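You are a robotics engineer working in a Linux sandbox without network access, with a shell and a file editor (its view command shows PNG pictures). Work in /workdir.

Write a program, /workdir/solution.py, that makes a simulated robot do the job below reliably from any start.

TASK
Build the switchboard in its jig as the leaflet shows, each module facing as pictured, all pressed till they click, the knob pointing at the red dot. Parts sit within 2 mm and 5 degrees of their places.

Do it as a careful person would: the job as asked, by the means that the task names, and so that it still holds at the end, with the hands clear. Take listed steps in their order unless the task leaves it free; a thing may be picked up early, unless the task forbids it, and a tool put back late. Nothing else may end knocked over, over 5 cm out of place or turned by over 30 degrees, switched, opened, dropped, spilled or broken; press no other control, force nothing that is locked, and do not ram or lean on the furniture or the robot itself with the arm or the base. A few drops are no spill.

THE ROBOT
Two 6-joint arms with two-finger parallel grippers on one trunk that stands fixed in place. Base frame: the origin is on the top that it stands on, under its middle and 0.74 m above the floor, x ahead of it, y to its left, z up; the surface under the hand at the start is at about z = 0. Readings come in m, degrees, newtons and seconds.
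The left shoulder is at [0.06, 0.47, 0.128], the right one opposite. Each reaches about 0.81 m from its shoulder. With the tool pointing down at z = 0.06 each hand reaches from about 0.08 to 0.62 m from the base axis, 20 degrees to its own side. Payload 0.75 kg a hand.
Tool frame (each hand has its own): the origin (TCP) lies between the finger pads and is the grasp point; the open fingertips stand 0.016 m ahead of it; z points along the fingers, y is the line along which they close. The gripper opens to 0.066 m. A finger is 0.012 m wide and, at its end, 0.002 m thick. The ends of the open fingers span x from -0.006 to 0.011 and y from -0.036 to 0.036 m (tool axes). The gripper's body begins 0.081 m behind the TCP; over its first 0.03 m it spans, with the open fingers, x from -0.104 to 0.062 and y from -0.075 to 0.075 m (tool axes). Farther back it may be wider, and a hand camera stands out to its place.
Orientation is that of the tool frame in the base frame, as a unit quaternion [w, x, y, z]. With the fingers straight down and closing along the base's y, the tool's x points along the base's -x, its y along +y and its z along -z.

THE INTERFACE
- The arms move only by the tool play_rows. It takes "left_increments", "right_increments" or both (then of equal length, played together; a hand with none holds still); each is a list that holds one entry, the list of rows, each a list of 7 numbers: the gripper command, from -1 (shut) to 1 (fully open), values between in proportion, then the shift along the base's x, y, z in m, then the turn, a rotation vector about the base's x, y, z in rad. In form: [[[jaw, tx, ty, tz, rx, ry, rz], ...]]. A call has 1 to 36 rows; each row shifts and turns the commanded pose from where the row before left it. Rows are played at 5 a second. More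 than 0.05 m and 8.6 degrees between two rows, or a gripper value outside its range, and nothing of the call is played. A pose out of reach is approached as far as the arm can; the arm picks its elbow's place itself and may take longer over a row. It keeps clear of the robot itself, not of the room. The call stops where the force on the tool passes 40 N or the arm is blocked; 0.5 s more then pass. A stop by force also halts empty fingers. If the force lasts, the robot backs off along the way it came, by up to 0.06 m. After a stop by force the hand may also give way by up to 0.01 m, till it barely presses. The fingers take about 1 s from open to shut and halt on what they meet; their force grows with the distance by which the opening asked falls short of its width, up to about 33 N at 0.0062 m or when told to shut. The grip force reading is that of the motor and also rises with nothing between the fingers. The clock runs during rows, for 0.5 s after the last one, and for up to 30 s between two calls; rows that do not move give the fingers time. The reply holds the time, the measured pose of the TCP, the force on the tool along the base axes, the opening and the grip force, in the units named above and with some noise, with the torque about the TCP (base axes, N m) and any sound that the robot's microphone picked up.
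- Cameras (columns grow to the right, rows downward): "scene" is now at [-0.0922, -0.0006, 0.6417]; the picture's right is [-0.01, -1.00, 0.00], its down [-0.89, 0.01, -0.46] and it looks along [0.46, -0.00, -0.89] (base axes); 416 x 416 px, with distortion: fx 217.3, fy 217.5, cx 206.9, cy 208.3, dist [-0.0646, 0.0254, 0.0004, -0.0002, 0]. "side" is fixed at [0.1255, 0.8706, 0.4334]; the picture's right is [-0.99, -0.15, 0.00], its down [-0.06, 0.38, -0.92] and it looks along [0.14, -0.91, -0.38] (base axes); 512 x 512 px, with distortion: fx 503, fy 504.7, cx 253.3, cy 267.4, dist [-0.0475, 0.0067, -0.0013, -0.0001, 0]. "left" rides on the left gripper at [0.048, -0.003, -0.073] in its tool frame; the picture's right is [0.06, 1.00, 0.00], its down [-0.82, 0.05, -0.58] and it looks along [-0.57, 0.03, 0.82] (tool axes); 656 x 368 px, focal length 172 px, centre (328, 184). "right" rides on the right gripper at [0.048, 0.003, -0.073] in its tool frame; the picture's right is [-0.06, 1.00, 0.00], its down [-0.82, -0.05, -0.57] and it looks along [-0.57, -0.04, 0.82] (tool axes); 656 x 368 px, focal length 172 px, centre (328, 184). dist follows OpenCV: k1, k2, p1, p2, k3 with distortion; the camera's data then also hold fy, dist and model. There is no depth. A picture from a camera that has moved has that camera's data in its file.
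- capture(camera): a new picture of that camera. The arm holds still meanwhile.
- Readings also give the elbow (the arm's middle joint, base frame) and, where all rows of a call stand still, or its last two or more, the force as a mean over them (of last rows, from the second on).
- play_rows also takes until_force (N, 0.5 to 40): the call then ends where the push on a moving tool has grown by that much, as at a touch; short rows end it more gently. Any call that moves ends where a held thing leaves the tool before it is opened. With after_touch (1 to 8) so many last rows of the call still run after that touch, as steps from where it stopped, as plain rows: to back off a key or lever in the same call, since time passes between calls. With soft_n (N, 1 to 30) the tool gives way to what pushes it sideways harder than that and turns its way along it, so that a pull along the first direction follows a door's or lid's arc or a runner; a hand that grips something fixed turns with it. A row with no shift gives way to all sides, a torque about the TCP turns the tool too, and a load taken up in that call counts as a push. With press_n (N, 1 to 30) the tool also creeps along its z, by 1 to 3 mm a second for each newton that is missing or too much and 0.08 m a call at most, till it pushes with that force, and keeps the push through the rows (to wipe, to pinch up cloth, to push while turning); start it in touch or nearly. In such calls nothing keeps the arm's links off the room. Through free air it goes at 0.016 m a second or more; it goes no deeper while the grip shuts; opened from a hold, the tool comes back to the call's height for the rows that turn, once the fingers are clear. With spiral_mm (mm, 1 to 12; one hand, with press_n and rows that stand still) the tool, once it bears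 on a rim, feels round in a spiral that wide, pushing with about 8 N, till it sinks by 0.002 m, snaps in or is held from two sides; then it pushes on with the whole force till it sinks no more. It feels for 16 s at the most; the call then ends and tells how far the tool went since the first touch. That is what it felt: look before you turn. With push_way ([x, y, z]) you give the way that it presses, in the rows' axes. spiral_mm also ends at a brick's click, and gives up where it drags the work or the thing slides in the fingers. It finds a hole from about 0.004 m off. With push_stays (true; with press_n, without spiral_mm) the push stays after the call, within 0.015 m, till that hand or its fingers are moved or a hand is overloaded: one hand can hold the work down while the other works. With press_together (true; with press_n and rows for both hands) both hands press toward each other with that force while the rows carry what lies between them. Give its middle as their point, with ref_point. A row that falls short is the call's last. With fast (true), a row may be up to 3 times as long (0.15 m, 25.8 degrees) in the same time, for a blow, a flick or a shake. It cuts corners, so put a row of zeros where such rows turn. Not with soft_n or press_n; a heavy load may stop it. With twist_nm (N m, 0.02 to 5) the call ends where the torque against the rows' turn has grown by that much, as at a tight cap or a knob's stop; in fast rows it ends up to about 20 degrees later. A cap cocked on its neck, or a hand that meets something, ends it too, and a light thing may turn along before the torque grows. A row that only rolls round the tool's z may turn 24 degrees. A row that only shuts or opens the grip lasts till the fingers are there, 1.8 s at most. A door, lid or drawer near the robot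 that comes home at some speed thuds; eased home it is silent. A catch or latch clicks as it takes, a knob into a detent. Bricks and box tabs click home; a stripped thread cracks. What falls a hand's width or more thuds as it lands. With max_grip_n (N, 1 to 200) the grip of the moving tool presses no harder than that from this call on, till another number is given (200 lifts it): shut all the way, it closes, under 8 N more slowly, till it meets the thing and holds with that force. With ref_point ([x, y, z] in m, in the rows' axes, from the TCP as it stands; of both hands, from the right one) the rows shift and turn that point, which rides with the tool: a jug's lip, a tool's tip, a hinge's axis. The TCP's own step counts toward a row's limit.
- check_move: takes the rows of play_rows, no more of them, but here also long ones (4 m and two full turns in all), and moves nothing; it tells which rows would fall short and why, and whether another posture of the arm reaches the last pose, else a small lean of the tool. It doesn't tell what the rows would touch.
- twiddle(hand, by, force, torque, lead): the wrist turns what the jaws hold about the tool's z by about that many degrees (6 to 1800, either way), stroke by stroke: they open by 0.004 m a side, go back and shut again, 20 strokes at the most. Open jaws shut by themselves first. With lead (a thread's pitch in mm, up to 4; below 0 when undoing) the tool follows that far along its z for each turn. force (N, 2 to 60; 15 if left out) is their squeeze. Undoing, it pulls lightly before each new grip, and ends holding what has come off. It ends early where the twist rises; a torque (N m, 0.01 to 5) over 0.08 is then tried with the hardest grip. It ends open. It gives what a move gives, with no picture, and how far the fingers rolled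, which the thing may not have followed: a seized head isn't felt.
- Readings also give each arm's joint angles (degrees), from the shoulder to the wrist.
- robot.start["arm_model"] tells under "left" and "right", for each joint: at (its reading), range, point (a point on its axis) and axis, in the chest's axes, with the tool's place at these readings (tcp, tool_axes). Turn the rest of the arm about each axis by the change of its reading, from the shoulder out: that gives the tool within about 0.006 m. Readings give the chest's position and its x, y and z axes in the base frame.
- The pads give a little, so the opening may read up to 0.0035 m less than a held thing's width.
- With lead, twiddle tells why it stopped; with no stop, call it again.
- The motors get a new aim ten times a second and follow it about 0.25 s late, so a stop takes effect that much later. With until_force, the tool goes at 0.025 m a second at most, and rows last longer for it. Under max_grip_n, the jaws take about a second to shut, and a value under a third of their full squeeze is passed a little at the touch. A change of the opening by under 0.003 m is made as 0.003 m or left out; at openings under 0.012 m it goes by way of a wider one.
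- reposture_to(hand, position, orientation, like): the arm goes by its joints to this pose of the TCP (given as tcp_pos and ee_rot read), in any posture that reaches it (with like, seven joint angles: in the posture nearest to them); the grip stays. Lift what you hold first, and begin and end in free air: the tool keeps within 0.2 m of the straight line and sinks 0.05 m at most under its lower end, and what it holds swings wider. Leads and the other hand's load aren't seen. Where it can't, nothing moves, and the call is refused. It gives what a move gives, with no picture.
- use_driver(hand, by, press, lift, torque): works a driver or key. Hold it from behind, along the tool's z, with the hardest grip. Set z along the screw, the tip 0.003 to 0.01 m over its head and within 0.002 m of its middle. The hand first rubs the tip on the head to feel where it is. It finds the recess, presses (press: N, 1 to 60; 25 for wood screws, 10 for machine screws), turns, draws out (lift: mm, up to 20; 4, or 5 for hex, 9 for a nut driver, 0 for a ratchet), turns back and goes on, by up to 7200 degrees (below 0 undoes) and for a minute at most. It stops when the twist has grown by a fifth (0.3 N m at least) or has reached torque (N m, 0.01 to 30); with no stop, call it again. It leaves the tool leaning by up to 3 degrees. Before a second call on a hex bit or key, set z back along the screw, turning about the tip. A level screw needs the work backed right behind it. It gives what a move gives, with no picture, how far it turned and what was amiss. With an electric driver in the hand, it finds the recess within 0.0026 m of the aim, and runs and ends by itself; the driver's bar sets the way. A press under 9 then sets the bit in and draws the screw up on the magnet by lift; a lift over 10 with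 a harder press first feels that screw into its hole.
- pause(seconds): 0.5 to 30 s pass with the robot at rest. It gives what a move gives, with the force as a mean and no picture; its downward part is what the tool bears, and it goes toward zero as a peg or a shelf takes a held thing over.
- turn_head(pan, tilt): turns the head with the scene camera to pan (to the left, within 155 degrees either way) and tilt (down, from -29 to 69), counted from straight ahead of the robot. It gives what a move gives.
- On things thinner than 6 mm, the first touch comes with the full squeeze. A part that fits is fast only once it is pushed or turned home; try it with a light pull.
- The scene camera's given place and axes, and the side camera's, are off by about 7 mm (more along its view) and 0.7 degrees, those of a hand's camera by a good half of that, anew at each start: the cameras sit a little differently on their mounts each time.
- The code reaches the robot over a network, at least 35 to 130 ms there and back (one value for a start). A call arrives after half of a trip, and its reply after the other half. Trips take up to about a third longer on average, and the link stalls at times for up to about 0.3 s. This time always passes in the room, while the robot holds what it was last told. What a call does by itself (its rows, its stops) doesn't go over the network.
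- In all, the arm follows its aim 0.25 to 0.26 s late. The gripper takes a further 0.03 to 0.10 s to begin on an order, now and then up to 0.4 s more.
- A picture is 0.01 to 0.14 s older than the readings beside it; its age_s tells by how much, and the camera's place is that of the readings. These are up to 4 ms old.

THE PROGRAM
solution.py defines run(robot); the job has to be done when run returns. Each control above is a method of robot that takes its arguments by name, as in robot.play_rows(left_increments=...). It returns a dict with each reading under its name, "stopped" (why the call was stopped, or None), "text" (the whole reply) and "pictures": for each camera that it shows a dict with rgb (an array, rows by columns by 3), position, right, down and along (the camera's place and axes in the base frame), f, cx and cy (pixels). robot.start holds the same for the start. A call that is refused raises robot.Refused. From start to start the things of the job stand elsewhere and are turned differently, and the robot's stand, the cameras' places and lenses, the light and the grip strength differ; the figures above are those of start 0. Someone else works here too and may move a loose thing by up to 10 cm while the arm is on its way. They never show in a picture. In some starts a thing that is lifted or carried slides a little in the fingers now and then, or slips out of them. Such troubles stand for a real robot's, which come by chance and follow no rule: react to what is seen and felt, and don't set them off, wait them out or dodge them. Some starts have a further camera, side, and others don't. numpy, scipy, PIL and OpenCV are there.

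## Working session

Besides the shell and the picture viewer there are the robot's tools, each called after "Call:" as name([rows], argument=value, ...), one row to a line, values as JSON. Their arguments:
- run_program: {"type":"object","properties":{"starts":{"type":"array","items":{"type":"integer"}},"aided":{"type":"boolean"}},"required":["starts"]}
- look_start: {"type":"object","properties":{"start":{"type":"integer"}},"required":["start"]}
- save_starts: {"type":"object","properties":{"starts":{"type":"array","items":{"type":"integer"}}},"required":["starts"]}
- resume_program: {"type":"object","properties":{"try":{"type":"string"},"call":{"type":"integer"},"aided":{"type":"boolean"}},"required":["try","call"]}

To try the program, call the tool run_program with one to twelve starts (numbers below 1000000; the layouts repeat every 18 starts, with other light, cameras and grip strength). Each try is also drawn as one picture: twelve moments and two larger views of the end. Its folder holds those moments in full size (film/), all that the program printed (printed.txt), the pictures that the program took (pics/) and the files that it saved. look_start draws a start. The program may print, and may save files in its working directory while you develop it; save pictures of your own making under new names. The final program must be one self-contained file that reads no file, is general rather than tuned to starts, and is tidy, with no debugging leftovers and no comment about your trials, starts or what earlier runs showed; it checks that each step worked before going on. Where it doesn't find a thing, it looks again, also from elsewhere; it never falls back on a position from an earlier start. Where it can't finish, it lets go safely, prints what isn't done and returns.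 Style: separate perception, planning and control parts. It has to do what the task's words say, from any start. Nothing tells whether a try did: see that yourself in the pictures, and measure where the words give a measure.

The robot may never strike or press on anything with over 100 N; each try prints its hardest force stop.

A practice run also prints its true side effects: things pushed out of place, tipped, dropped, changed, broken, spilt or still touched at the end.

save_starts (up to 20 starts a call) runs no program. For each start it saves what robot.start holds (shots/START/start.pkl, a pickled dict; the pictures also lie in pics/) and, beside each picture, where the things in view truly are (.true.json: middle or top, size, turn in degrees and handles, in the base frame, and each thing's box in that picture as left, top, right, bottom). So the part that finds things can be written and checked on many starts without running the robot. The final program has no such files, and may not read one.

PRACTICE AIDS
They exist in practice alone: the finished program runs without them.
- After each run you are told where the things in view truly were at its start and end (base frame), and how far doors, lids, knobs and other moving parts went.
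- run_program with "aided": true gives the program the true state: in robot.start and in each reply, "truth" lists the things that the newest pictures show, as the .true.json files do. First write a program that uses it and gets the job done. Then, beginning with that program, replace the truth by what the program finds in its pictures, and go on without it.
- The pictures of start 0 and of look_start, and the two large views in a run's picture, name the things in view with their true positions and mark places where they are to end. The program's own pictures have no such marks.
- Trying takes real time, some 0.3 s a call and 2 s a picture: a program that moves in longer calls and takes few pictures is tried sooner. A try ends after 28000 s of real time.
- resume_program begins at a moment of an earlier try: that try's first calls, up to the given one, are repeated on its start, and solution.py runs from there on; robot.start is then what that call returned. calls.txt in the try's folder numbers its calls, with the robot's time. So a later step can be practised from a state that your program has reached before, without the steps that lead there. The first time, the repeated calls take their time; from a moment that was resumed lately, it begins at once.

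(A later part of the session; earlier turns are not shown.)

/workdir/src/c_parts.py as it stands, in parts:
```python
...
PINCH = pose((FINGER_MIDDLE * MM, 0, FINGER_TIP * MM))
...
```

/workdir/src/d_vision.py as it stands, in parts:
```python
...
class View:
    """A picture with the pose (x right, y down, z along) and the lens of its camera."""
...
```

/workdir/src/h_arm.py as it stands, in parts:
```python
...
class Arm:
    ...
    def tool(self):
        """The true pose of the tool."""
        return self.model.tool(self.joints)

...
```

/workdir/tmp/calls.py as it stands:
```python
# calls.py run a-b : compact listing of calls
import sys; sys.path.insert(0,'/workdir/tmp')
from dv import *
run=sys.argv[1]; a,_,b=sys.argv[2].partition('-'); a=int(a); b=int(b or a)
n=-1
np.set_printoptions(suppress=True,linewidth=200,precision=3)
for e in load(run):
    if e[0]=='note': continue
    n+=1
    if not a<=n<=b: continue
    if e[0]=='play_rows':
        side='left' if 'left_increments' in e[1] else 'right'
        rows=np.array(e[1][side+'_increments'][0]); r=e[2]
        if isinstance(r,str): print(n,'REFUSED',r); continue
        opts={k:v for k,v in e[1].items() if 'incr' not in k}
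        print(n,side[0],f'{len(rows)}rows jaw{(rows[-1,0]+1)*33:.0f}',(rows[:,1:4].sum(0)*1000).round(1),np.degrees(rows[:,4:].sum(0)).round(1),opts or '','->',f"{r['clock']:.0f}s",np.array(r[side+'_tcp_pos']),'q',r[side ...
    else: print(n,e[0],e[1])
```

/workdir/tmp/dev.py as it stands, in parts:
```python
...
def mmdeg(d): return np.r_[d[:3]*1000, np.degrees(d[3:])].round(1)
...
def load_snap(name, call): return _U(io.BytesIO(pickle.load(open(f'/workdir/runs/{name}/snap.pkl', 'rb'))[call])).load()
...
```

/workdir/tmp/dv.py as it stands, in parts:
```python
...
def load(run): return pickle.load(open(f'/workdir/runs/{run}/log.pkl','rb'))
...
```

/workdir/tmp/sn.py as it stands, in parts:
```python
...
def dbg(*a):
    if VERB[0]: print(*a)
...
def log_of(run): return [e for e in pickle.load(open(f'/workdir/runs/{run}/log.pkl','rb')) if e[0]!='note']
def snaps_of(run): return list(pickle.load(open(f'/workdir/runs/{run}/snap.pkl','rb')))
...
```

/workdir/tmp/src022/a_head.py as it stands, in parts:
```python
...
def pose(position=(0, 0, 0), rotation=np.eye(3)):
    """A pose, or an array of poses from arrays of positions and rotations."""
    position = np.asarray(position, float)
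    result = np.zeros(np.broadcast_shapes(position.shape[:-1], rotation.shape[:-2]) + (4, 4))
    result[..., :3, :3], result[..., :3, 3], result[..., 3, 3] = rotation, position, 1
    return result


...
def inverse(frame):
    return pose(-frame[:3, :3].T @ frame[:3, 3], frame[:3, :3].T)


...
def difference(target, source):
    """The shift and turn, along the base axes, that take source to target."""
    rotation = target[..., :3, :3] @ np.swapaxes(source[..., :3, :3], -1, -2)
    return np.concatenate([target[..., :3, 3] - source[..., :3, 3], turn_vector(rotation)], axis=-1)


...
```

```bash
cd /workdir && awk '/PICK .* plate/{f=1} f' runs/024_start11/dbg.txt | grep -v "step " | cut -c1-170 | head -120
```

```text
#335 540s PICK left plate (0.354,0.396,0.000) upright y10 lean 0 w20
#338 547s    refit plate -> plate 1.00 [-1.  -2.7 -1.1 -0.1 -0.2 -0.3]
#340 548s    refit plate -> plate 0.98 [-0.1  0.2  0.1 -0.1 -0.1  0. ]
#342 552s   jaw 0 -> 18.6
#344 554s    held plate -> 0.99 slip [ 0.1  0.1  0.   0.2 -0.1 -0.2]
#344 554s SEAT left plate
#346 558s    held plate -> 0.98 slip [ 0.1 -0.1  0.   0.  -0.1  0.1]
#346 558s    sight board [ 0.4 -0.4  0.2  0.2 -0.   0.2] part in board [-1.7 -0.9 85.7 -0.1 -0.5 -0.5]
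#349 561s    held plate -> 0.97 slip [-0.4 -0.1  0.   0.   0.2  0. ]
#349 561s    sight board [-0.2 -0.3 -0.5 -0.3  0.1 -0.1] part in board [-1.6  3.6 74.8 -8.8 -2.   0.3]
#353 570s    held plate -> 0.96 slip [ 0.2 -0.   0.  -0.  -0.   0. ]
#353 570s    sight board [ 0.1 -0.2 -0.1 -0.1  0.7 -0. ] part in board [-0.2 -0.7 48.3  0.5 -0.1 -0. ]
#353 570s   let go (0.294,0.023,0.048) upright y-90 [ 0.8 -5.3  2.4]
#355 572s   jaw 23 -> 22.6
#357 574s    refit plate -> plate 0.98 [ 0.3 -1.  -0.6 -0.3 -1.6 -0.3]
#357 574s    sight board [ 0.2  0.2  0.5 -0.1 -0.5  0.1] part in board [ 1.   0.3 39.4  1.6 -0.3 -0.3]
#357 574s  press
#359 576s    refit plate -> plate 1.00 [-0.5  0.6  1.3  0.5  1.   0.3]
#359 576s    sight board [-0.1  0.2 -0.3 -0.1 -0.4 -0.1] part in board [ 0.4 -0.2 40.7  0.6  0.2 -0. ]
#366 585s   pushed [ 0.3  0.8  1.1 -0.4 -0.2 -0.1] [-0.2  1.3 17.7] clicks 4
#367 586s SEATED
#367 586s PICK right knob (0.416,0.016,-0.001) upright y-171 lean 14 w25
#370 595s    refit knob -> knob 0.93 [-0.   0.2 -0.6 -1.4  0.9  0.3]
#372 597s    refit knob -> knob 0.87 [ 0.2 -0.   0.2 -1.7  1.9  0. ]
#374 600s   jaw 0 -> 23.4
#376 602s    held knob -> 0.97 slip [-0.  -0.  -0.   0.1  0.1 -0.4]
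#376 602s SEAT right knob
#378 606s    held knob -> 1.00 slip [-0.  -0.   0.   0.2  1.  -0.2]
#378 606s    sight board [-0.2  1.   0.2  0.1 -0.4  0.2] part in board [24.7  3.1 88.   0.8 -0.6 -0. ]
#381 609s    held knob -> 1.00 slip [ 0.   0.   0.   0.2  0.2 -0.1]
#381 609s    sight board [-0.1 -0.  -0.3  0.   0.  -0.1] part in board [22.1  1.5 72.   0.1 -0.1  0.2]
#385 614s    held knob -> 0.96 slip [ 0.  -0.  -0.  -0.   0.2 -0.1]
#385 614s    sight board [-0.1 -0.1  0.2 -0.   0.1 -0. ] part in board [23.2  3.5 59.3 -0.   0.1 -0.3]
#389 618s    held knob -> 0.98 slip [ 0.7 -0.   2.8 -0.2 -0.1  0.1]
#389 618s    sight board [ 0.1  0.1 -0.  -0.  -0.   0. ] part in board [21.3  2.  73.5  0.1  0.6 -0.3]
#393 623s    held knob -> 0.94 slip [-0.   0.1 -0.  -0.1  0.1  0. ]
#393 623s    sight board [ 0.  -0.1 -0.2  0.   0.1 -0. ] part in board [21.7  2.7 59.1  0.2  0.6 -0.1]
#397 627s    held knob -> 0.96 slip [ 0.  -0.1  0.  -0.1  0.  -0. ]
#397 627s    sight board [ 0.2  0.   0.  -0.  -0.1  0. ] part in board [24.2  2.9 74.8  0.2  0.4  0. ]
#400 630s    held knob -> 0.98 slip [ 0.  -0.   0.  -0.1  0.  -0. ]
#400 630s    sight board [-0.  -0.1  0.  -0.1 -0.   0. ] part in board [24.   2.8 74.1  0.1  0.3 -0.3]
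#404 634s    held knob -> 0.96 slip [-0.   0.1 -0.  -0.   0.1  0. ]
#404 634s    sight board [ 0.1  0.1 -0.2  0.   0.1 -0. ] part in board [23.5  2.  58.9  0.1  0.2 -0.3]
#413 644s !!! MISHAP <run_path>.Mishap: the right arm was stopped ['_persist', '_fit', '_move', 'seat', '_push', 'bear', 'follow_joints', '_send']
#414 646s PUT right knob (0.380,-0.150,0.000) upright y-60
#423 659s   let go (0.382,-0.150,-0.004) upright y-60 [-0.2 -3.4 16.2]
#425 661s   jaw 45 -> 43.5
#426 662s PICK right knob (0.382,-0.150,-0.004) upright y-60 lean 15 w25
#428 665s    refit knob -> knob 0.96 [ 0.6  7.   2.8 -1.7 -0.8 -3. ]
#430 667s    refit knob -> knob 0.91 [ 0.1 -0.5  0.3 -2.1 -1.4 -1.6]
#432 670s   jaw 0 -> 23.9
#434 672s    held knob -> 0.98 slip [-0.8 -0.  -0.   0.4  1.  -0.3]
#434 672s SEAT right knob
#436 675s    held knob -> 0.99 slip [ 0.1 -0.1 -0.  -0.1  0.7  0.1]
#436 675s    sight board [ 0.1  1.1 -0.   0.1 -0.3  0.1] part in board [26.  -0.2 86.5 -0.3 -1.1 -0. ]
#439 678s    held knob -> 0.93 slip [-0.   0.  -0.  -0.1 -0.   0.1]
#439 678s    sight board [-0.5  0.  -0.   0.   0.4  0.1] part in board [23.7  3.5 72.8  0.1  0.3 -0.3]
#443 682s    held knob -> 0.86 slip [ 0.  -0.  -0.   0.   0.2 -0.1]
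#443 682s    sight board [-0.1 -0.   0.  -0.   0.1 -0. ] part in board [22.7  1.6 59.5  0.1  0.4  0.1]
#447 686s    held knob -> 0.97 slip [-0.   0.  -0.  -0.1  0.1  0.1]
#447 686s    sight board [ 0.1 -0.1 -0.1  0.   0.  -0. ] part in board [22.6  1.4 73.9 -0.1  0.2  0.1]
#451 691s    held knob -> 0.88 slip [ 0.   0.  -0.   0.1  0.1  0. ]
#451 691s    sight board [ 0.1  0.3 -0.2 -0.   0.   0. ] part in board [22.7  2.2 59.6  0.1  0.1  0.1]
#455 696s    held knob -> 0.77 slip [  0.8   0.2  -2.6  -1.2 -33.    3.5]
#455 696s    sight board [ 0.2  0.   0.2  0.   0.  -0. ] part in board [24.1  1.2 76.9 -2.3 33.2 -3.3]
#455 696s !!! MISHAP <run_path>.Mishap: the knob is not held fit for seating ['_persist', '_fit', '_move', 'seat', '_enter', '_sight_held']
#456 700s PUT right knob (0.320,-0.180,0.000) upright y150
#461 710s   let go (0.321,-0.179,0.006) upright y150 [-0.9 -1.4 11.4]
#463 712s   jaw 45 -> 45.4
#464 714s PICK right knob (0.321,-0.179,0.006) upright y150 lean 15 w25
#466 717s    refit knob -> knob 0.97 [-4.   0.4 -6.8  0.1  1.  21.3]
#466 717s PICK right knob (0.317,-0.178,-0.001) upright y171 lean 14 w25
#468 720s    refit knob -> knob 0.97 [ 0.2  0.3  0.3  0.5 -0.   2.7]
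#470 722s    refit knob -> knob 0.88 [ 0.9 -0.1 -0.2  0.7  0.3  0.7]
#472 725s   jaw 0 -> 23.6
#474 727s    held knob -> 0.83 slip [ 0.4  0.   0.   0.3  1.3 -0.4]
#474 727s SEAT right knob
#476 731s    held knob -> 0.83 slip [ 0.   0.   0.  -0.3  2.2  0.5]
#476 731s    sight board [ 0.3  0.8 -0.1 -0.1  0.3  0. ] part in board [25.5 -1.5 85.9 -0.9 -2.1 -0.7]
#479 734s    held knob -> 0.86 slip [ 0.3  0.2  0.  -0.   1.5  0. ]
#479 734s    sight board [-0.   0.1  0.1 -0.  -0.2  0.1] part in board [23.3  1.8 74.8 -0.9 -0.7 -0.1]
#483 739s    held knob -> 0.95 slip [ 0.2 -0.1  0.   0.2  1.2 -0.3]
#483 739s    sight board [ 0.4 -0.1 -0.1  0.  -0.   0. ] part in board [21.9  2.3 61.3  0.1 -0.3  0.2]
#487 743s    held knob -> 0.88 slip [-0.1 -0.2  0.   0.4  0.2 -0.3]
#487 743s    sight board [-0.1  0.1  0.2  0.   0.1 -0. ] part in board [23.3  0.5 73.4  0.3  0.  -0. ]
#491 748s    held knob -> 0.89 slip [ 0.5  0.   0.   0.1  4.9 -0.2]
#491 748s    sight board [-0.2  0.1 -0.1 -0.1 -0.1  0. ] part in board [21.   2.  60.4 -1.9 -3.2  0.4]
#491 748s !!! MISHAP <run_path>.Mishap: the knob is not held fit for seating ['_persist', '_fit', '_move', 'seat', '_enter', '_sight_held']
#492 750s PUT right knob (0.290,-0.180,0.000) upright y-0
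#499 761s   let go (0.290,-0.179,0.001) upright y0 [-0.8 -3.4 15. ]
#501 764s   jaw 45 -> 42.8
#502 765s PICK right knob (0.290,-0.179,0.001) upright y0 lean 15 w25
#504 768s    refit knob -> knob 0.97 [ 1.3  1.8 -1.6 -1.6 -1.   0.3]
#506 769s    refit knob -> knob 0.98 [ 0.2 -0.7  0.1 -1.3 -2.  -1.2]
#508 773s   jaw 0 -> 23.6
#510 775s    held knob -> 0.97 slip [-1.3 -0.  -0.   0.4 -0.1 -0.5]
#510 775s SEAT right knob
#512 779s    held knob -> 0.99 slip [ 0.1 -0.   0.   0.3  0.9 -0.4]
#512 779s    sight board [-0.   0.5  0.1 -0.1  0.3 -0. ] part in board [24.7 -1.7 87.  -0.2 -1.1  0.4]
#515 782s    held knob -> 0.98 slip [ 0.  -0.1  0.   0.2  0.2 -0.2]
#515 782s    sight board [ 0.3  0.2  0.   0.  -0.2  0.1] part in board [25.   1.2 71.4 -0.1 -0.5 -0. ]
#519 786s    held knob -> 0.90 slip [ 0.1 -0.   0.   0.1  2.3 -0.1]
#519 786s    sight board [-0.  -0.1 -0.3  0.   0.1  0. ] part in board [21.8  1.5 59.5 -0.8 -1.5  0.1]
#523 790s    held knob -> 0.94 slip [ 0.1  0.  -0.  -0.   0.5 -0.1]
#523 790s    sight board [-0.1  0.3  0.4 -0.   0.1 -0. ] part in board [23.5  2.1 74.6  0.3  0.1  0. ]
#527 795s    held knob -> 0.93 slip [ 0.   0.  -0.  -0.   0.2 -0.1]
#527 795s    sight board [ 0.  -0.2 -0.3  0.   0.1 -0. ] part in board [22.9 -0.1 53.6  0.1 -0.   0.2]
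#532 801s   pushed [-0.5  0.2 -0.3  0.1 -0.2  0.4] [ 0.9  3.6 17.7] clicks 4
#532 801s   let go (0.294,0.002,0.052) upright y-90 [ 0.9  3.6 17.7]
#534 803s   jaw 34 -> 33.1
#535 804s SEATED
#536 808s END cpu 50s
```

```bash
cd /workdir && python3 - <<'E'
import pickle, numpy as np
for s in (0,9):
    L=[e for e in pickle.load(open(f'runs/024_start{s}/log.pkl','rb')) if e[0]!='note']
    t=np.array([e[3] for e in L]); d=np.diff(t); cap=np.array([e[0]=='capture' for e in L[1:]])
    ck=np.array([e[2].get('clock',np.nan) if isinstance(e[2],dict) else np.nan for e in L])
    for a in range(0,1700,200):
        m=(t[1:]>=a)&(t[1:]<a+200)
        i=np.flatnonzero(m); c=ck[i]; c=c[np.isfinite(c)]
        print(s,a,m.sum(),'cap',np.median(d[m&cap]).round(2),'move',np.mean(d[m&~cap]).round(2),'robot s',(c[-1]-c[0]).round(0))
E
awk '/SEAT right knob/{f=1} f' runs/024_start11/dbg.txt | grep "step " | cut -c1-120 | head -40
```

```text
0 0 79 cap 1.08 move 3.3 robot s 142.0
0 200 100 cap 0.99 move 2.29 robot s 155.0
0 400 100 cap 0.98 move 2.28 robot s 148.0
0 600 90 cap 1.02 move 2.6 robot s 134.0
0 800 75 cap 1.11 move 3.19 robot s 116.0
0 1000 82 cap 1.13 move 2.91 robot s 126.0
0 1200 71 cap 1.27 move 3.32 robot s 114.0
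0 1400 75 cap 1.2 move 3.06 robot s 115.0
0 1600 30 cap 1.24 move 2.95 robot s 48.0
9 0 82 cap 1.08 move 3.26 robot s 145.0
9 200 107 cap 0.82 move 2.07 robot s 158.0
9 400 101 cap 0.97 move 2.18 robot s 145.0
9 600 89 cap 1.0 move 2.56 robot s 138.0
9 800 96 cap 1.0 move 2.28 robot s 131.0
9 1000 82 cap 1.08 move 3.0 robot s 124.0
9 1200 74 cap 1.23 move 3.25 robot s 119.0
9 1400 81 cap 1.2 move 2.86 robot s 118.0
9 1600 35 cap 1.16 move 2.55 robot s 38.0
#379 608s       step 1 to z 82.0 err [-1.3 -0.3  0.3  0.2  0.3] [0.3 0.6 2.9]
#380 609s       step 3 to z 73.0 err [-0.3 -0.6 -0.4 -0.1 -0.1] [-0.4 -1.4  1.2]
#382 611s       step 3 to z 67.0 err [-0.8 -0.6  2.1  0.1  0.2] [2.  2.6 2.2]
#383 612s       step 3 to z 63.0 err [-0.2  0.7  0.3 -0.1  0.1] [0.3 0.4 2.6]
#384 614s       step 5 to z 55.0 err [ 0.6  1.6  4.6 -0.2  0.1] [-0.1 -4.4 17.1]
#386 616s       step 5 to z 77.3 err [ 0.7 -1.2 -5.7 -0.3 -0.5] [ 0.5  1.2 -3.2]
#387 617s       step 2 to z 80.5 err [ 0.7  2.2 -0.2 -0.1 -0. ] [-0.2 -0.5 -3.8]
#388 618s       step 3 to z 71.5 err [-1.3  0.3  5.4  0.4  0.3] [1.2 0.9 1.4]
#390 620s       step 4 to z 65.5 err [ 0.3 -0.9 -1.1 -0.1 -0. ] [0.7 0.7 1.8]
#391 621s       step 2 to z 61.5 err [ 0.4  0.1 -1.1 -0.1 -0.1] [-1.1 -0.7  2.9]
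#392 623s       step 5 to z 53.5 err [-0.7  1.   5.3  0.2  0.6] [ 2.3 -1.  15.3]
#394 625s       step 5 to z 77.1 err [ 0.  -1.8 -2.1 -0.1 -0.2] [ 2.1  2.3 -2. ]
#395 626s       step 1 to z 81.0 err [-0.7  0.2  0.  -0.   0.3] [ 0.6  2.2 -2.6]
#396 627s       step 3 to z 72.0 err [0.3 0.9 3.4 0.3 0.2] [-0.6  1.1  2.2]
#398 628s       step 1 to z 81.0 err [ 0.1  1.1  1.4 -0.1 -0. ] [-0.3 -0.6 -2.8]
#399 630s       step 3 to z 72.0 err [0.1 0.9 2.5 0.1 0.2] [ 1.1 -0.5  2.3]
#401 632s       step 4 to z 66.0 err [ 0.3  0.  -3.2  0.  -0. ] [ 0.2 -0.3  3.1]
#402 632s       step 1 to z 62.0 err [ 0.2 -0.1 -0.5 -0.1 -0.2] [ 0.6 -0.1  1.7]
#403 634s       step 5 to z 54.0 err [-0.7  0.1  5.  -0.   0.2] [ 1.4 -3.6 15. ]
#437 676s       step 1 to z 82.0 err [-2.6 -0.8  2.  -0.1  0.2] [0.4 0.2 1.7]
#438 678s       step 3 to z 73.0 err [ 0.8  2.   0.1 -0.3  0.1] [0.5 1.5 3.1]
#440 679s       step 3 to z 67.0 err [ 0.1  0.8 -0.2  0.2  0.3] [-0.1  0.3  1.9]
#441 680s       step 2 to z 63.0 err [ 0.  -1.2 -2.9  0.  -0.5] [-4.  -4.9  0.8]
#442 682s       step 5 to z 55.0 err [-0.5  0.2  5.  -0.2  0.4] [-0.9 -2.4  9.7]
#444 684s       step 5 to z 77.5 err [-0.7 -1.9 -1.6 -0.2 -0.1] [-0.2  0.8 -4.4]
#445 685s       step 1 to z 80.5 err [0.7 0.8 0.2 0.3 0.3] [ 0.8  0.  -3.7]
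#446 686s       step 3 to z 71.5 err [-0.6 -0.   2.8 -0.1  0.1] [1.  0.8 2.2]
#448 688s       step 4 to z 65.5 err [0.5 0.6 0.  0.1 0.1] [1.5 1.8 2.2]
#449 690s       step 2 to z 61.5 err [ 0.5  0.4 -0.4 -0.2 -0.2] [-0.7 -1.3  1.6]
#450 691s       step 5 to z 53.5 err [-0.4  0.4  6.2 -0.1 -0. ] [-1.4 -7.   9.5]
#452 693s       step 5 to z 77.6 err [-1.4 -0.3 -2.2  0.1 -0.2] [ 0.4  2.  -2.1]
#453 694s       step 1 to z 81.0 err [0.5 0.4 0.9 0.1 0.1] [ 3.6  6.2 -1.2]
#454 696s       step 3 to z 72.0 err [ 0.4 -0.1  2.7 -0.3  0.1] [-0.1  0.9  2.1]
#477 733s       step 1 to z 82.0 err [-1.6 -0.7 -1.1  0.1 -0.1] [ 3.4  7.8 -0.8]
#478 734s       step 3 to z 73.0 err [ 0.1  0.7  2.3 -0.   0.5] [0.6 3.3 1.2]
#480 736s       step 4 to z 67.0 err [ 0.1  0.9  0.6  0.2 -0.4] [2.2 3.6 0.7]
#481 737s       step 2 to z 63.0 err [ 0.1 -1.3 -0.7 -0.1  0.3] [0.6 3.6 1.3]
#482 739s       step 5 to z 55.0 err [-1.5  1.6  6.4  0.4  0.8] [-2.4 -1.3 11.4]
#484 741s       step 5 to z 79.3 err [ 0.1 -0.9 -2.2  0.  -0.1] [ 0.4  0.3 -3.9]
#485 742s       step 1 to z 80.5 err [-1.8  1.   1.4  0.1  0.2] [ 2.6  6.8 -1. ]
```

```bash
cd /workdir && cat src/f_chain.py; cd tmp; python3 calls.py 024_start9 170-181 | cut -c1-190; python3 calls.py 024_start9 264-274 | cut -c1-230
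```

```text
# ======================================================================================
# Kinematics: the arms as drawn, and as the hand cameras show them to be
# ======================================================================================

def spin(axis, angles):
    """Rotation matrices about the x, y or z axis (0, 1, 2) for an array of angles."""
    angles = np.asarray(angles, float)
    i, j = (axis + 1) % 3, (axis + 2) % 3
    matrices = np.zeros(angles.shape + (3, 3))
    matrices[..., axis, axis] = 1
    matrices[..., i, i] = matrices[..., j, j] = np.cos(angles)
    matrices[..., j, i], matrices[..., i, j] = np.sin(angles), -np.sin(angles)
    return matrices


class Chain:
    """One arm. Its joints: heading, shoulder, elbow, forearm roll, wrist pitch and wrist roll."""

    def __init__(self, start, side):
        model = start["arm_model"][side]
        points = np.array(model["point"] + [model["tcp"]]) + start["chest position"]
        self.shoulder = points[1]
        self.upper, self.fore, self.hand = (length(points[j] - points[i]) for i, j in ((1, 3), (3, 5), (5, 7)))
        outward, inward = 62, 75
        self.lowest = np.array([-(inward if side == "left" else outward), -175, 23, -110, 20, -167]) * DEG
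        self.highest = np.array([outward if side == "left" else inward, -13, 158, 110, 119, 167]) * DEG

    def margins(self, joints):
        """How far each joint is from the nearer end of its range; negative beyond it."""
        return np.minimum(joints - self.lowest, self.highest - joints)

    def links(self, joints):
        """The upper arm and the forearm as vectors, and the tool's rotation, for arrays of joints."""
        q = np.moveaxis(joints, -1, 0)
        upper = spin(2, q[0]) @ spin(1, q[1])
        fore = upper @ spin(1, q[2])
        tool = fore @ spin(0, q[3]) @ spin(1, q[4]) @ spin(0, q[5]) @ spin(1, np.pi / 2)
        return self.upper * upper[..., 0], self.fore * fore[..., 0], tool

    def forward(self, joints):
        upper, fore, tool = self.links(joints)
        return pose(self.shoulder + upper + fore + self.hand * tool[..., 2], tool)

    def solve(self, frames):
        """The joints for tool poses, elbow up; a pose out of reach gives a straight elbow."""
        wrist = frames[..., :3, 3] - self.hand * frames[..., :3, 2] - self.shoulder
        heading = np.arctan2(wrist[..., 1], wrist[..., 0])
        out, up = np.hypot(wrist[..., 0], wrist[..., 1]), wrist[..., 2]
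        cosine = (out ** 2 + up ** 2 - self.upper ** 2 - self.fore ** 2) / (2 * self.upper * self.fore)
        elbow = np.arccos(np.clip(cosine, -1, 1))
        shoulder = -np.arctan2(up, out) - np.arctan2(self.fore * np.sin(elbow), self.upper + self.fore * np.cos(elbow))
        rest = spin(1, -shoulder - elbow) @ spin(2, -heading) @ frames[..., :3, :3] @ spin(1, -np.pi / 2)
        return np.stack([heading, shoulder, elbow, np.arctan2(rest[..., 1, 0], -rest[..., 2, 0]),
                         np.arccos(np.clip(rest[..., 0, 0], -1, 1)),
                         np.arctan2(rest[..., 0, 1], rest[..., 0, 2])], axis=-1)

    def loads(self, joints):
        """The torque of the arm's weight about each joint, as a share of the most it can be."""
        q = np.moveaxis(joints, -1, 0)
        slope = q[1] + q[2]
        hand = np.cos(slope) * np.cos(q[4]) - np.sin(slope) * np.sin(q[4]) * np.cos(q[3])
        elbow = 0.85 * np.cos(slope) + 0.15 * hand
        pitch = np.cos(slope) * np.cos(q[4]) * np.cos(q[3]) - np.sin(slope) * np.sin(q[4])
        roll = -np.cos(slope) * np.sin(q[4]) * np.sin(q[3])
        return np.stack([0 * slope, 0.58 * np.cos(q[1]) + 0.42 * elbow, elbow, roll, pitch, 0 * slope], axis=-1)


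class ArmModel:
    """Turns an arm's readings into the true pose of its tool, learning from what its camera sees."""

    DOUBT = np.r_[np.full(6, 3 * DEG), np.full(4, 2 * DEG), np.full(6, 8 * MM), np.full(2, 0.5 * DEG)]

    def __init__(self, chain):
        self.chain = chain
        self.errors = np.zeros(len(self.DOUBT))
        self.sightings = []

    def _parts(self, errors):
        """Zero errors of the joints, their bending under load, the base's and the tool's offset."""
        return errors[:6], np.r_[0, errors[6:10], 0], errors[10:13], pose(errors[13:16], turn([*errors[16:], 0]))

    def tool(self, joints, errors=None):
        zero, bending, base, tip = self._parts(self.errors if errors is None else errors)
        return pose(base) @ self.chain.forward(joints + zero + bending * self.chain.loads(joints)) @ tip

    def joints(self, tools):
        zero, bending, base, tip = self._parts(self.errors)
        joints = self.chain.solve(pose(-base) @ tools @ inverse(tip)) - zero
        return joints - bending * self.chain.loads(joints - bending * self.chain.loads(joints))

    def learn(self, joints, in_tool, expected, doubt):
        """Takes in that a thing seen at in_tool should stand at expected, within a covariance."""
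        self.sightings.append((joints, in_tool, expected, np.linalg.inv(np.linalg.cholesky(doubt))))
        joints, in_tool, expected, whitening = (np.array(column) for column in zip(*self.sightings))

        def misfit(errors):
            return np.einsum("nij,nj->ni", whitening, difference(self.tool(joints, errors) @ in_tool, expected))

        for _ in range(3):
            now = misfit(self.errors)
            trust = np.repeat(1 / (1 + np.sum(now ** 2, axis=1) / 25), 6)
            slopes = np.array([(misfit(self.errors + 1e-3 * step) - now).ravel() / 1e-3
                               for step in np.diag(self.DOUBT)])
            pull = (slopes * trust) @ now.ravel() + self.errors / self.DOUBT
            self.errors -= self.DOUBT * np.linalg.solve((slopes * trust) @ slopes.T + np.eye(len(pull)), pull)
170 l 21rows jaw0 [  4.2   5.8 -11.7] [-10.3   6.1  -0. ]  -> 285s [ 0.337  0.079  0.064] q [51.1, 21.8, 0.0, 93.4, 10.7, 53.5, -42.3] F [1.9, -3.2, 0.8] w43.8  
171 capture {'camera': 'left'}
172 l 3rows jaw0 [ -0.4   0.7 -12.5] [ 0.1  0.8 -0. ]  -> 286s [ 0.338  0.079  0.06 ] q [50.8, 21.9, 0.0, 94.2, 11.8, 52.1, -43.5] F [-0.4, 0.8, 5.8] w43.8  
173 l 2rows jaw0 [-0.8  2.2 -5.3] [ 0.8  0.4  0.1]  -> 288s [ 0.338  0.079  0.059] q [50.8, 21.9, 0.0, 94.3, 11.9, 52.1, -43.4] F [-0.3, -0.3, 8.6] w43.8  
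174 l 2rows jaw0 [-1.3  1.7 -4.5] [ 0.5  0.4 -0. ]  -> 288s [ 0.338  0.079  0.059] q [50.8, 21.9, 0.0, 94.3, 11.9, 52.0, -43.4] F [1.8, -1.5, 16.0] w43.8  
175 l 2rows jaw0 [-1.2  1.6 -4.3] [ 0.5  0.3 -0.3]  -> 290s [ 0.338  0.079  0.059] q [50.7, 21.9, 0.0, 94.3, 12.0, 52.1, -43.4] F [1.5, -2.9, 15.6] w43.8  
176 l 2rows jaw0 [-2.9  0.3 -4.1] [ 0.5  0.4  0. ]  -> 290s [ 0.338  0.079  0.059] q [50.7, 21.9, 0.0, 94.3, 12.1, 52.1, -43.5] F [2.1, 0.3, 17.6] w43.8  
177 l 2rows jaw0 [-1.1  1.5 -4. ] [ 0.5  0.4 -0. ]  -> 292s [ 0.338  0.079  0.059] q [50.7, 21.9, 0.0, 94.3, 12.1, 52.1, -43.5] F [3.2, -2.3, 25.2] w43.8  
178 l 2rows jaw0 [-1.1  1.5 -4. ] [ 0.5  0.4 -0. ]  -> 293s [ 0.338  0.079  0.059] q [50.7, 21.9, 0.0, 94.3, 12.1, 52.0, -43.5] F [2.2, -1.4, 26.6] w43.8  
179 l 2rows jaw0 [-1.1  1.5 -3.9] [ 0.5  0.4 -0. ]  -> 294s [ 0.338  0.079  0.059] q [50.7, 21.9, 0.0, 94.3, 12.2, 52.0, -43.6] F [5.5, -2.7, 30.3] w43.8  
180 l 2rows jaw0 [-1.1  1.6 -3.9] [ 0.5  0.4 -0. ]  -> 295s [ 0.338  0.079  0.059] q [50.6, 21.9, 0.0, 94.4, 12.3, 52.0, -43.6] F [2.7, -2.4, 33.2] w43.8  
181 l 2rows jaw0 [-1.2  1.6 -3.9] [ 0.5  0.4 -0. ]  -> 296s [ 0.337  0.079  0.059] q [50.6, 21.9, 0.0, 94.4, 12.3, 52.0, -43.5] F [6.0, -2.8, 37.2] w43.8  
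264 l 2rows jaw0 [ -0.4  -0.3 -12.4] [ 0.5  1.   0.2]  -> 420s [ 0.338  0.056  0.06 ] q [52.5, 25.6, 0.0, 88.0, 11.1, 55.4, -40.8] F [0.1, -0.2, 2.0] w43.8  
265 l 2rows jaw0 [-1.3  2.2 -7.4] [ 0.9  0.6  0.2]  -> 421s [ 0.338  0.056  0.059] q [52.3, 25.6, 0.0, 88.0, 11.5, 55.4, -40.7] F [-1.4, 2.9, 7.1] w43.8  
266 l 2rows jaw0 [-2.8  0.8 -4.6] [ 0.7  0.3 -0.4]  -> 422s [ 0.338  0.056  0.059] q [52.3, 25.7, 0.0, 88.0, 11.5, 55.4, -40.8] F [0.8, -0.5, 11.7] w43.8  
267 l 2rows jaw0 [-0.5  0.9 -4.2] [ 0.4  0.2 -0.2]  -> 423s [ 0.338  0.056  0.059] q [52.4, 25.7, 0.0, 88.0, 11.4, 55.4, -40.7] F [1.8, 1.4, 18.2] w43.8  
268 l 2rows jaw0 [-1.5  2.  -4.4] [ 0.7  0.5 -0.1]  -> 424s [ 0.338  0.056  0.059] q [52.4, 25.7, 0.0, 88.0, 11.3, 55.4, -40.6] F [2.9, -1.8, 20.1] w43.8  
269 l 2rows jaw0 [-1.   1.5 -4.3] [ 0.5  0.3 -0. ]  -> 425s [ 0.338  0.056  0.059] q [52.4, 25.7, 0.0, 88.0, 11.3, 55.4, -40.6] F [3.1, -3.5, 24.1] w43.8  
270 l 2rows jaw0 [-0.1  2.2 -4.2] [ 0.5  0.3  0.1]  -> 426s [ 0.338  0.056  0.059] q [52.4, 25.7, 0.0, 88.0, 11.4, 55.3, -40.7] F [1.9, -2.7, 24.5] w43.8  
271 l 2rows jaw0 [-1.6  1.2 -4.2] [ 0.5  0.3 -0.1]  -> 427s [ 0.338  0.056  0.059] q [52.4, 25.6, 0.0, 88.1, 11.5, 55.3, -40.8] F [2.6, -3.2, 29.7] w43.8  
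272 l 2rows jaw0 [-1.3  1.5 -4.2] [ 0.5  0.3 -0.1]  -> 428s [ 0.338  0.056  0.059] q [52.4, 25.6, 0.0, 88.1, 11.5, 55.3, -40.8] F [2.5, -4.2, 30.6] w43.8  
273 l 2rows jaw0 [-1.2  1.5 -4.2] [ 0.5  0.3 -0. ]  -> 429s [ 0.338  0.056  0.059] q [52.3, 25.6, 0.0, 88.1, 11.6, 55.3, -40.9] F [2.0, -1.5, 31.1] w43.8  
274 l 2rows jaw0 [-1.2  1.6 -4.1] [ 0.5  0.4  0.2]  -> 431s [ 0.338  0.056  0.06 ] q [52.3, 25.6, 0.0, 88.1, 11.6, 55.3, -40.9] F [-1.8, 1.5, 5.4] w43.8  stopped in row 2 (left hand): the force on the tool passed its limit at 41 N
```

```bash
cd /workdir && cat tmp/sn.py; cat > tmp/g1.py <<'E'
import sys; sys.path.insert(0,'/workdir/tmp')
from sn import *
import re
for run in sys.argv[1:]:
    txt=open(f'runs/{run}/dbg.txt').read().splitlines()
    for call in sorted(snaps_of(run)):
        job=load_snap(run,call)
        for arm in job.bench.arms:
            if arm.part and any(l.startswith(f'#{call} ') and 'SEAT ' in l for l in txt):
                p=arm.grasp.tool@PINCH
                i=[k for k,l in enumerate(txt) if l.startswith(f'#{call} ') and 'SEAT ' in l][0]
                out=next((l for l in txt[i:] if 'pushed' in l or 'MISHAP' in l or 'let go' in l),'')
                print(run[4:],call,arm.side[0],arm.part.kind[:5],(p[:3,3]*1000).round(1),'lean',np.degrees(np.arcsin(p[:2,2])).round(0),'x',p[0,0].round(0),'|',out[:80])
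E
python3 tmp/g1.py 024_start0 024_start9 024_start10 024_start11 | grep -v "does not enter\|MISHAP.*plate"
```

```text
# from sn import *: the current sources with dev helpers; load_snap(run, call)
import sys,glob,os
os.chdir('/workdir'); DBG='/dev/null'
for _f in sorted(glob.glob('/workdir/src/*.py'))+['/workdir/tmp/rec.py','/workdir/tmp/dev.py']: exec(compile(open(_f).read(),_f,'exec'),globals())
np.set_printoptions(suppress=True,linewidth=200,precision=3)
VERB=[0]
def dbg(*a):
    if VERB[0]: print(*a)
def _shot(*a): pass
def log_of(run): return [e for e in pickle.load(open(f'/workdir/runs/{run}/log.pkl','rb')) if e[0]!='note']
def snaps_of(run): return list(pickle.load(open(f'/workdir/runs/{run}/snap.pkl','rb')))
fr=_fr
start0 56 l grid [-11.6   0.    2.4] lean [ 0. 14.] x -0.0 | #66 119s   pushed [ 0.4 -1.6 -0.9 -0.3 -0.1 -0.3] [ 1.3 -4.4  8.7] clicks 0
start0 116 l pilot [-0.4  0.2 19.8] lean [0. 0.] x 1.0 | #130 221s   pushed [-0.8 -0.4  0.2  0.1 -0.2  0. ] [ 0.3 -1.5 17. ] clicks 1
start0 181 r rocke [-0.3  0.1 19.2] lean [-13.  -0.] x -1.0 | #198 329s   pushed [ 1.6 -0.9  0.5  0.  -0.1 -0.6] [ 6.3  7.1 22.4] clicks 1
start0 227 r rocke [-0.2  0.  20.6] lean [-13.   0.] x -1.0 | #241 396s   pushed [ 1.5 -0.2  0.1  0.4 -0.4 -0.2] [ 0.8 -1.5 15.3] clicks 2
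start0 274 r rocke [ 0.4  0.1 20.6] lean [-0.  0.] x -1.0 | #287 465s   pushed [ 1.7 -0.9 -0.2  0.1 -0.3 -0.3] [ 0.8 -3.2 15.2] clicks 3
start0 298 r regul [-0.1  0.1 20.3] lean [-15.  -0.] x -1.0 | #312 503s   pushed [ 1.6 -0.3  0.4  0.3 -0.2 -0.4] [ 5.2  2.6 16.2] clicks 4
start0 323 r outle [ 0.1 -0.2 20. ] lean [0. 0.] x 1.0 | #336 538s   pushed [ 0.3 -1.1 -1.5 -0.1  0.   0.1] [ 4.   2.2 17.6] clicks 5
start9 56 l grid [-11.5   2.2   2.1] lean [-0. -0.] x 0.0 | #66 115s   pushed [ 0.1 -0.3 -0.5 -0.2  0.1  0.1] [ 1.9 -3.6 14.1] clicks 0
start9 116 l pilot [-0.3 -0.  19. ] lean [-1. -0.] x -1.0 | #131 220s   pushed [ 0.2 -0.3  0.  -0.3  0.   0.2] [ 2.8 -2.2 24.2] clicks 1
start9 162 l rocke [ 1.1 -0.  18.4] lean [15.  0.] x -1.0 | #181 296s   pushed [ 0.1 -0.4  1.8 -0.7 -0.2  0.3] [ 6.  -2.8 37.2] clicks 1
start9 254 l rocke [-0.1 -0.1 19.4] lean [15.  0.] x -1.0 | #274 431s !!! MISHAP <run_path>.Mishap: the left arm was stopped ['_persist', '_
start9 275 l rocke [ 0.1 -0.1 19.4] lean [15.  0.] x -1.0 | #294 456s !!! MISHAP <run_path>.Mishap: the left arm was stopped ['_persist', '_
start9 312 l rocke [ 0.6  0.1 19.9] lean [16. -0.] x 1.0 | #348 541s   pushed [ 0.4 -0.1  0.5 -0.2  0.2 -0.4] [ 1.1  0.3 19.1] clicks 3
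start9 396 r rocke [ 1.   0.2 20.7] lean [-15.   0.] x -1.0 | #413 637s   pushed [-1.1  0.6  0.3  0.1  0.  -0.5] [ 1.5  5.4 18.9] clicks 1
start9 424 r regul [ 0.1 -0.1 20.8] lean [-15.   0.] x 1.0 | #438 674s   pushed [ 0.3  1.2  0.3  0.3 -0.3  0.1] [ 5.9  9.3 15. ] clicks 2
start9 449 r outle [ 0.4 -0.2 19.5] lean [ 0. -0.] x 1.0 | #463 708s   pushed [ 0.6  1.  -0.2  0.3 -0.3  0.3] [ 3.7  5.1 14.9] clicks 3
start9 647 l plate [ 10.7 -33.1   3.7] lean [17.  0.] x 1.0 | #672 1044s   let go (0.332,0.012,0.050) upright y-89 [-2.1  1.6  4.9]
start9 697 r knob [-1.1  1.9  2.2] lean [-8. 13.] x -0.0 | #743 1133s   pushed [-1.   0.7 -0.3  0.  -0.2  0.5] [-0.1  2.4 16.2] clicks 4
start10 56 l grid [-11.4   0.4   2.2] lean [ 0. 14.] x -0.0 | #66 115s   pushed [ 0.2 -1.7  1.2  0.3 -0.2 -0. ] [ 0.2 -3.1 13.7] clicks 0
start10 98 l pilot [ 0.4 -0.  20.1] lean [ 0. -0.] x 1.0 | #112 187s   pushed [ 0.  -0.6  0.3 -0.3 -0.1  0.1] [-0.6 -1.2 13.5] clicks 1
start10 143 l rocke [-0.7 -0.  20.9] lean [-0.  0.] x -1.0 | #157 257s   pushed [-0.1 -0.1 -0.5 -0.5 -0.5 -0.2] [ 4.  -5.8 19.6] clicks 2
start10 185 l rocke [-0.2 -0.  21. ] lean [-0.  0.] x -1.0 | #197 321s   pushed [-0.3 -1.2 -0.5 -0.5 -0.2 -0.4] [ 0.4 -3.9 12.3] clicks 3
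start10 245 r rocke [-1.2  0.2 20.5] lean [-13.  -0.] x -1.0 | #260 416s   pushed [ 0.6  1.1  0.6  0.3 -0.3  0.1] [ 5.9  7.3 20.9] clicks 1
start10 271 r regul [-1.9 -0.1 20.5] lean [-15.   0.] x 1.0 | #285 453s   pushed [ 0.6 -0.5 -0.4  0.  -0.1  0.2] [ 3.9  3.3 16.4] clicks 2
start10 296 r outle [-0.4 -0.1 20.4] lean [1. 0.] x 1.0 | #310 487s   pushed [ 1.2 -0.2 -1.4 -0.  -0.1 -0.1] [ 5.3  1.6 15.2] clicks 3
start10 322 l plate [  9.  -33.3   3.6] lean [15. -0.] x 1.0 | #331 522s   let go (0.335,0.022,0.049) upright y-89 [-1.6  2.1  2. ]
start10 354 r knob [0.9 0.  3.1] lean [-15.  -0.] x -1.0 | #369 577s   pushed [ 0.3 -0.2 -0.9 -0.1 -0.  -0.1] [ 4.8  5.2 19.8] clicks 4
start11 54 l grid [-11.5  -0.1   2.4] lean [0. 1.] x -0.0 | #64 116s   pushed [ 0.4  0.4 -0.8 -0.2 -0.   0.4] [ 3.  -4.2  9.8] clicks 0
start11 94 l pilot [-0.2 -0.  21.3] lean [ 0. -0.] x -1.0 | #109 187s   pushed [-0.4 -0.7  0.  -0.2  0.   0. ] [ 0.  -2.7 16.6] clicks 1
start11 139 l rocke [-0.4 -0.1 19.9] lean [-0. -0.] x -1.0 | #153 260s   pushed [-0.3 -0.8  0.  -0.4 -0.1 -0.2] [ 2.7 -5.3 15.3] clicks 2
start11 204 l rocke [-0.4 -0.1 19. ] lean [-0. -0.] x -1.0 | #217 370s   pushed [ 0.4 -0.8  0.1 -0.4 -0.1 -0.1] [ 0.  -1.4 11.9] clicks 3
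start11 246 r rocke [ 0.1 -0.1 20.1] lean [-14.  -0.] x 1.0 | #273 452s   pushed [-1.6  0.3  0.3  0.2 -0.1  0.2] [ 1.8  3.7 35.9] clicks 0
start11 293 r regul [ 0.1  0.  21. ] lean [ 0. -0.] x -1.0 | #307 499s   pushed [ 0.  -1.8  0.8 -0.3 -0.1 -0. ] [ 0.1 -1.9 17.5] clicks 2
start11 318 r outle [ 2.1 -0.1 24.5] lean [-2.  0.] x 1.0 | #332 536s   pushed [-1.8  0.7 -0.9  0.2  0.2  0.1] [ 1.9  5.6 17.9] clicks 3
start11 344 l plate [  8.5 -33.3   3.4] lean [0. 0.] x -1.0 | #353 570s   let go (0.294,0.023,0.048) upright y-90 [ 0.8 -5.3  2.4]
start11 376 r knob [-0.8 -0.5  3.9] lean [-13.  -7.] x 1.0 | #413 644s !!! MISHAP <run_path>.Mishap: the right arm was stopped ['_persist', '
start11 434 r knob [-0.  -0.   3.5] lean [-16.  -0.] x 1.0 | #455 696s !!! MISHAP <run_path>.Mishap: the knob is not held fit for seating ['_
start11 474 r knob [-1.6  1.   3.5] lean [-14.   8.] x 1.0 | #491 748s !!! MISHAP <run_path>.Mishap: the knob is not held fit for seating ['_
start11 510 r knob [ 0.5 -0.3  2.9] lean [-13.   7.] x 1.0 | #532 801s   pushed [-0.5  0.2 -0.3  0.1 -0.2  0.4] [ 0.9  3.6 17.7] clicks 4
```

```bash
cd /workdir && cat > tmp/g2.py <<'E'
import sys; sys.path.insert(0,'/workdir/tmp')
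from sn import *
for run in sys.argv[1:]:
    L=log_of(run); job=load_snap(run,snaps_of(run)[0])
    for arm in job.bench.arms:
        D=[]
        for a,b in zip(L,L[1:]):
            if b[0]=='capture' and b[1]['camera']==arm.side and a[0]=='play_rows':
                r=a[2]; w,x,y,z=r[arm.side+'_ee_rot']; T=pose(r[arm.side+'_tcp_pos'],Rotation.from_quat([x,y,z,w]).as_matrix())
                p=dict(b[2]['pictures'][arm.side]); p['rgb']=np.zeros((368,656,3),np.uint8)
                C=View(p).frame@inverse(arm.stated_mount)
                D.append(mmdeg(difference(inverse(T)@C,np.eye(4))))
        D=np.array(D); print(run,arm.side,len(D),'mean',np.median(D,0).round(2),'sd',D.std(0).round(2))
print(b[2].keys()); print(a[2]['text']); print({k:v for k,v in b[2]['pictures'][list(b[2]['pictures'])[0]].items() if k!='rgb'} if 'pictures' in b[2] and b[2]['pictures'] else '')
c=[e for e in L if e[0]=='capture'][-1][2]; print({k:v for k,v in c.items() if k!='pictures'})
print({k:v for k,v in list(c['pictures'].values())[0].items() if k!='rgb'})
E
python3 tmp/g2.py 024_start0 024_start9 024_start10 024_start11
```

```text
024_start0 left 114 mean [-0.3 -0.6 -0.1  0.1 -0.1  0. ] sd [0.36 0.25 0.23 0.07 0.08 0.05]
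024_start0 right 63 mean [ 0.2 -0.7  0.1  0.1  0.   0. ] sd [0.85 0.73 0.3  0.08 0.1  0.07]
024_start9 left 110 mean [-0.2  -0.1   0.35  0.1   0.    0.1 ] sd [0.23 0.26 0.18 0.08 0.09 0.06]
024_start9 right 65 mean [0.  0.8 0.  0.1 0.  0. ] sd [0.67 0.61 0.24 0.09 0.08 0.06]
024_start10 left 40 mean [ 0.2  -0.1   0.45  0.    0.    0.  ] sd [0.26 0.28 0.17 0.06 0.07 0.05]
024_start10 right 53 mean [-0.5  0.1  0.1  0.   0.   0. ] sd [0.64 0.73 0.32 0.06 0.07 0.06]
024_start11 left 43 mean [0.5 0.2 0.  0.1 0.  0. ] sd [0.21 0.2  0.17 0.08 0.07 0.05]
024_start11 right 84 mean [ 0.4  -1.35  0.1   0.1  -0.1   0.  ] sd [0.71 0.92 0.28 0.08 0.1  0.06]
dict_keys(['stopped', 'text', 'clock', 'left_tcp_pos', 'left_ee_rot', 'left_force', 'left_wrist_torque', 'left_grip_width', 'left_gripper_force', 'left_joint angles', 'left_elbow', 'right_tcp_pos', 'right_ee_rot', 'right_force', 'right_wrist_torque', 'right_grip_width', 'right_gripper_force', 'right_joint angles', 'right_elbow', "right joints allow a turn about the tool's z of", 'chest position', 'chest axes', 'head pan, tilt', 'stops so far', 'pictures'])
clock: 804.0
left_tcp_pos: [0.3027, 0.4664, 0.2617]
left_ee_rot: [-0.006, 0.011, 1.0, 0.002]
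left_force: [0.1, 0.6, -0.2]
left_wrist_torque: [0.04, 0.0, -0.02]
left_grip_width: 0.0644
left_gripper_force: 0.0
left_joint angles: [1.1, -21.2, 0.0, 105.1, -0.2, 96.9, -0.3]
left_elbow: [0.007, 0.471, 0.4291]
right_tcp_pos: [0.2876, -0.0103, 0.1073]
right_ee_rot: [0.116, -0.468, 0.87, 0.1]
right_force: [0.2, 0.0, -3.5]
right_wrist_torque: [0.14, -0.03, 0.02]
right_grip_width: 0.0336
right_gripper_force: 0.1
right_joint angles: [63.0, 21.6, 0.0, 85.4, 2.2, 55.6, 5.4]
right_elbow: [0.1349, -0.3219, 0.3852]
right joints allow a turn about the tool's z of: [170.0, -180.0]
chest position: [0.0001, 0.0001, 0.1279]
chest axes: [[1.0, 0.0, 0.0], [0.0, 1.0, 0.0], [0.0, 0.0, 1.0]]
head pan, tilt: [0.0, 62.0]
stops so far: 1, the hardest at 40 N

{'stopped': None, 'text': 'taken', 'taken': ''}
{'position': array([ 0.255, -0.066,  0.128]), 'right': array([-0.8  ,  0.594,  0.082]), 'down': array([0.418, 0.455, 0.786]), 'along': array([ 0.43 ,  0.663, -0.613]), 'f': 172.2, 'cx': 328.0, 'cy': 184.0, 'age_s': 0.033}
```

```bash
cd /workdir && cat > tmp/g2.py <<'E'
import sys; sys.path.insert(0,'/workdir/tmp')
from sn import *
for run in sys.argv[1:]:
    L=log_of(run); job=load_snap(run,snaps_of(run)[0])
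    for arm in job.bench.arms:
        A=[];B=[];N=[]
        for i,(a,b) in enumerate(zip(L,L[1:])):
            if b[0]=='capture' and b[1]['camera']==arm.side and a[0]=='play_rows':
                r=a[2]; w,x,y,z=r[arm.side+'_ee_rot']; T=pose(r[arm.side+'_tcp_pos'],Rotation.from_quat([x,y,z,w]).as_matrix())
                p=b[2]['pictures'][arm.side]
                A.append(np.c_[T[:3,:3],np.eye(3)]); B.append(p['position']-T[:3,3]); N.append(i)
        A=np.vstack(A);B=np.concatenate(B); x=np.linalg.lstsq(A,B,rcond=None)[0]; res=(B-A@x).reshape(-1,3)*1000
        print(run,arm.side,len(N),'fit',(x*1000).round(2),'stated',(arm.stated_mount[:3,3]*1000).round(2),'res sd',res.std(0).round(2),'max',np.abs(res).max(0).round(1))
        if arm.side=='right' and run.endswith('11'): print(np.c_[N,res.round(1)][-30:])
E
python3 tmp/g2.py 024_start0 024_start9 024_start10 024_start11; cat start0/pics/000_right.json
```

```text
024_start0 left 114 fit [ 47.74  -2.81 -73.21   0.22   0.25  -0.74] stated [ 47.51  -2.45 -72.6 ] res sd [0.16 0.16 0.25] max [0.5 0.5 1.2]
024_start0 right 63 fit [ 47.71   2.86 -72.94  -0.73   0.77   0.28] stated [ 48.26   3.53 -73.21] res sd [0.16 0.15 0.18] max [0.4 0.4 0.5]
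024_start9 left 110 fit [ 47.71  -2.85 -73.12  -0.3   -0.09  -0.58] stated [ 47.89  -2.84 -72.84] res sd [0.17 0.17 0.18] max [0.5 0.5 0.6]
024_start9 right 65 fit [ 47.72   2.89 -73.04   0.01  -1.06   0.17] stated [ 47.55   1.89 -73.3 ] res sd [0.16 0.17 0.16] max [0.4 0.5 0.3]
024_start10 left 40 fit [ 47.74  -2.86 -73.16   0.08   0.3   -0.64] stated [ 47.63  -2.57 -72.99] res sd [0.18 0.15 0.16] max [0.5 0.4 0.3]
024_start10 right 53 fit [ 47.73   2.86 -73.14  -0.95   0.49   0.07] stated [ 48.56   3.01 -73.13] res sd [0.15 0.18 0.18] max [0.4 0.4 0.7]
024_start11 left 43 fit [ 47.72  -2.87 -72.97   0.32  -0.18  -0.5 ] stated [ 47.12  -2.94 -72.5 ] res sd [0.12 0.14 0.16] max [0.3 0.3 0.4]
024_start11 right 84 fit [ 47.7    2.85 -73.09   0.94   0.79   0.13] stated [ 46.7    3.51 -73.37] res sd [0.19 0.18 0.24] max [0.5 0.5 0.9]
[[392.   -0.1   0.    0.4]
 [396.    0.   -0.3  -0.3]
 [399.   -0.   -0.1  -0. ]
 [403.    0.1  -0.2   0.1]
 [427.    0.   -0.1  -0.1]
 [429.    0.   -0.2  -0. ]
 [433.   -0.   -0.   -0. ]
 [435.    0.2  -0.    0.1]
 [438.   -0.1  -0.   -0.1]
 [442.   -0.4  -0.3  -0.1]
 [446.   -0.1  -0.4  -0.3]
 [450.    0.2   0.1  -0.1]
 [454.    0.1   0.1  -0.1]
 [465.   -0.2  -0.4  -0.4]
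 [467.   -0.    0.    0. ]
 [469.    0.2  -0.4  -0.1]
 [473.    0.3  -0.2   0.1]
 [475.    0.1   0.1   0. ]
 [478.   -0.1   0.3  -0. ]
 [482.   -0.1   0.    0.2]
 [486.   -0.1   0.1   0.2]
 [490.   -0.4   0.1   0. ]
 [503.   -0.2   0.3   0.1]
 [505.   -0.1  -0.3  -0.5]
 [509.   -0.1  -0.1  -0.2]
 [511.   -0.4  -0.1   0.2]
 [514.    0.2   0.   -0.5]
 [518.    0.   -0.2  -0.2]
 [522.   -0.2   0.2   0. ]
 [526.   -0.2   0.1  -0.2]]
{"position": [0.2752, -0.1407, 0.2964], "right": [0.0595, 0.9982, -0.0098], "down": [0.822, -0.0434, 0.5678], "along": [0.5664, -0.0417, -0.8231], "f": 172.2, "cx": 328.0, "cy": 184.0, "age_s": 0.044}
```

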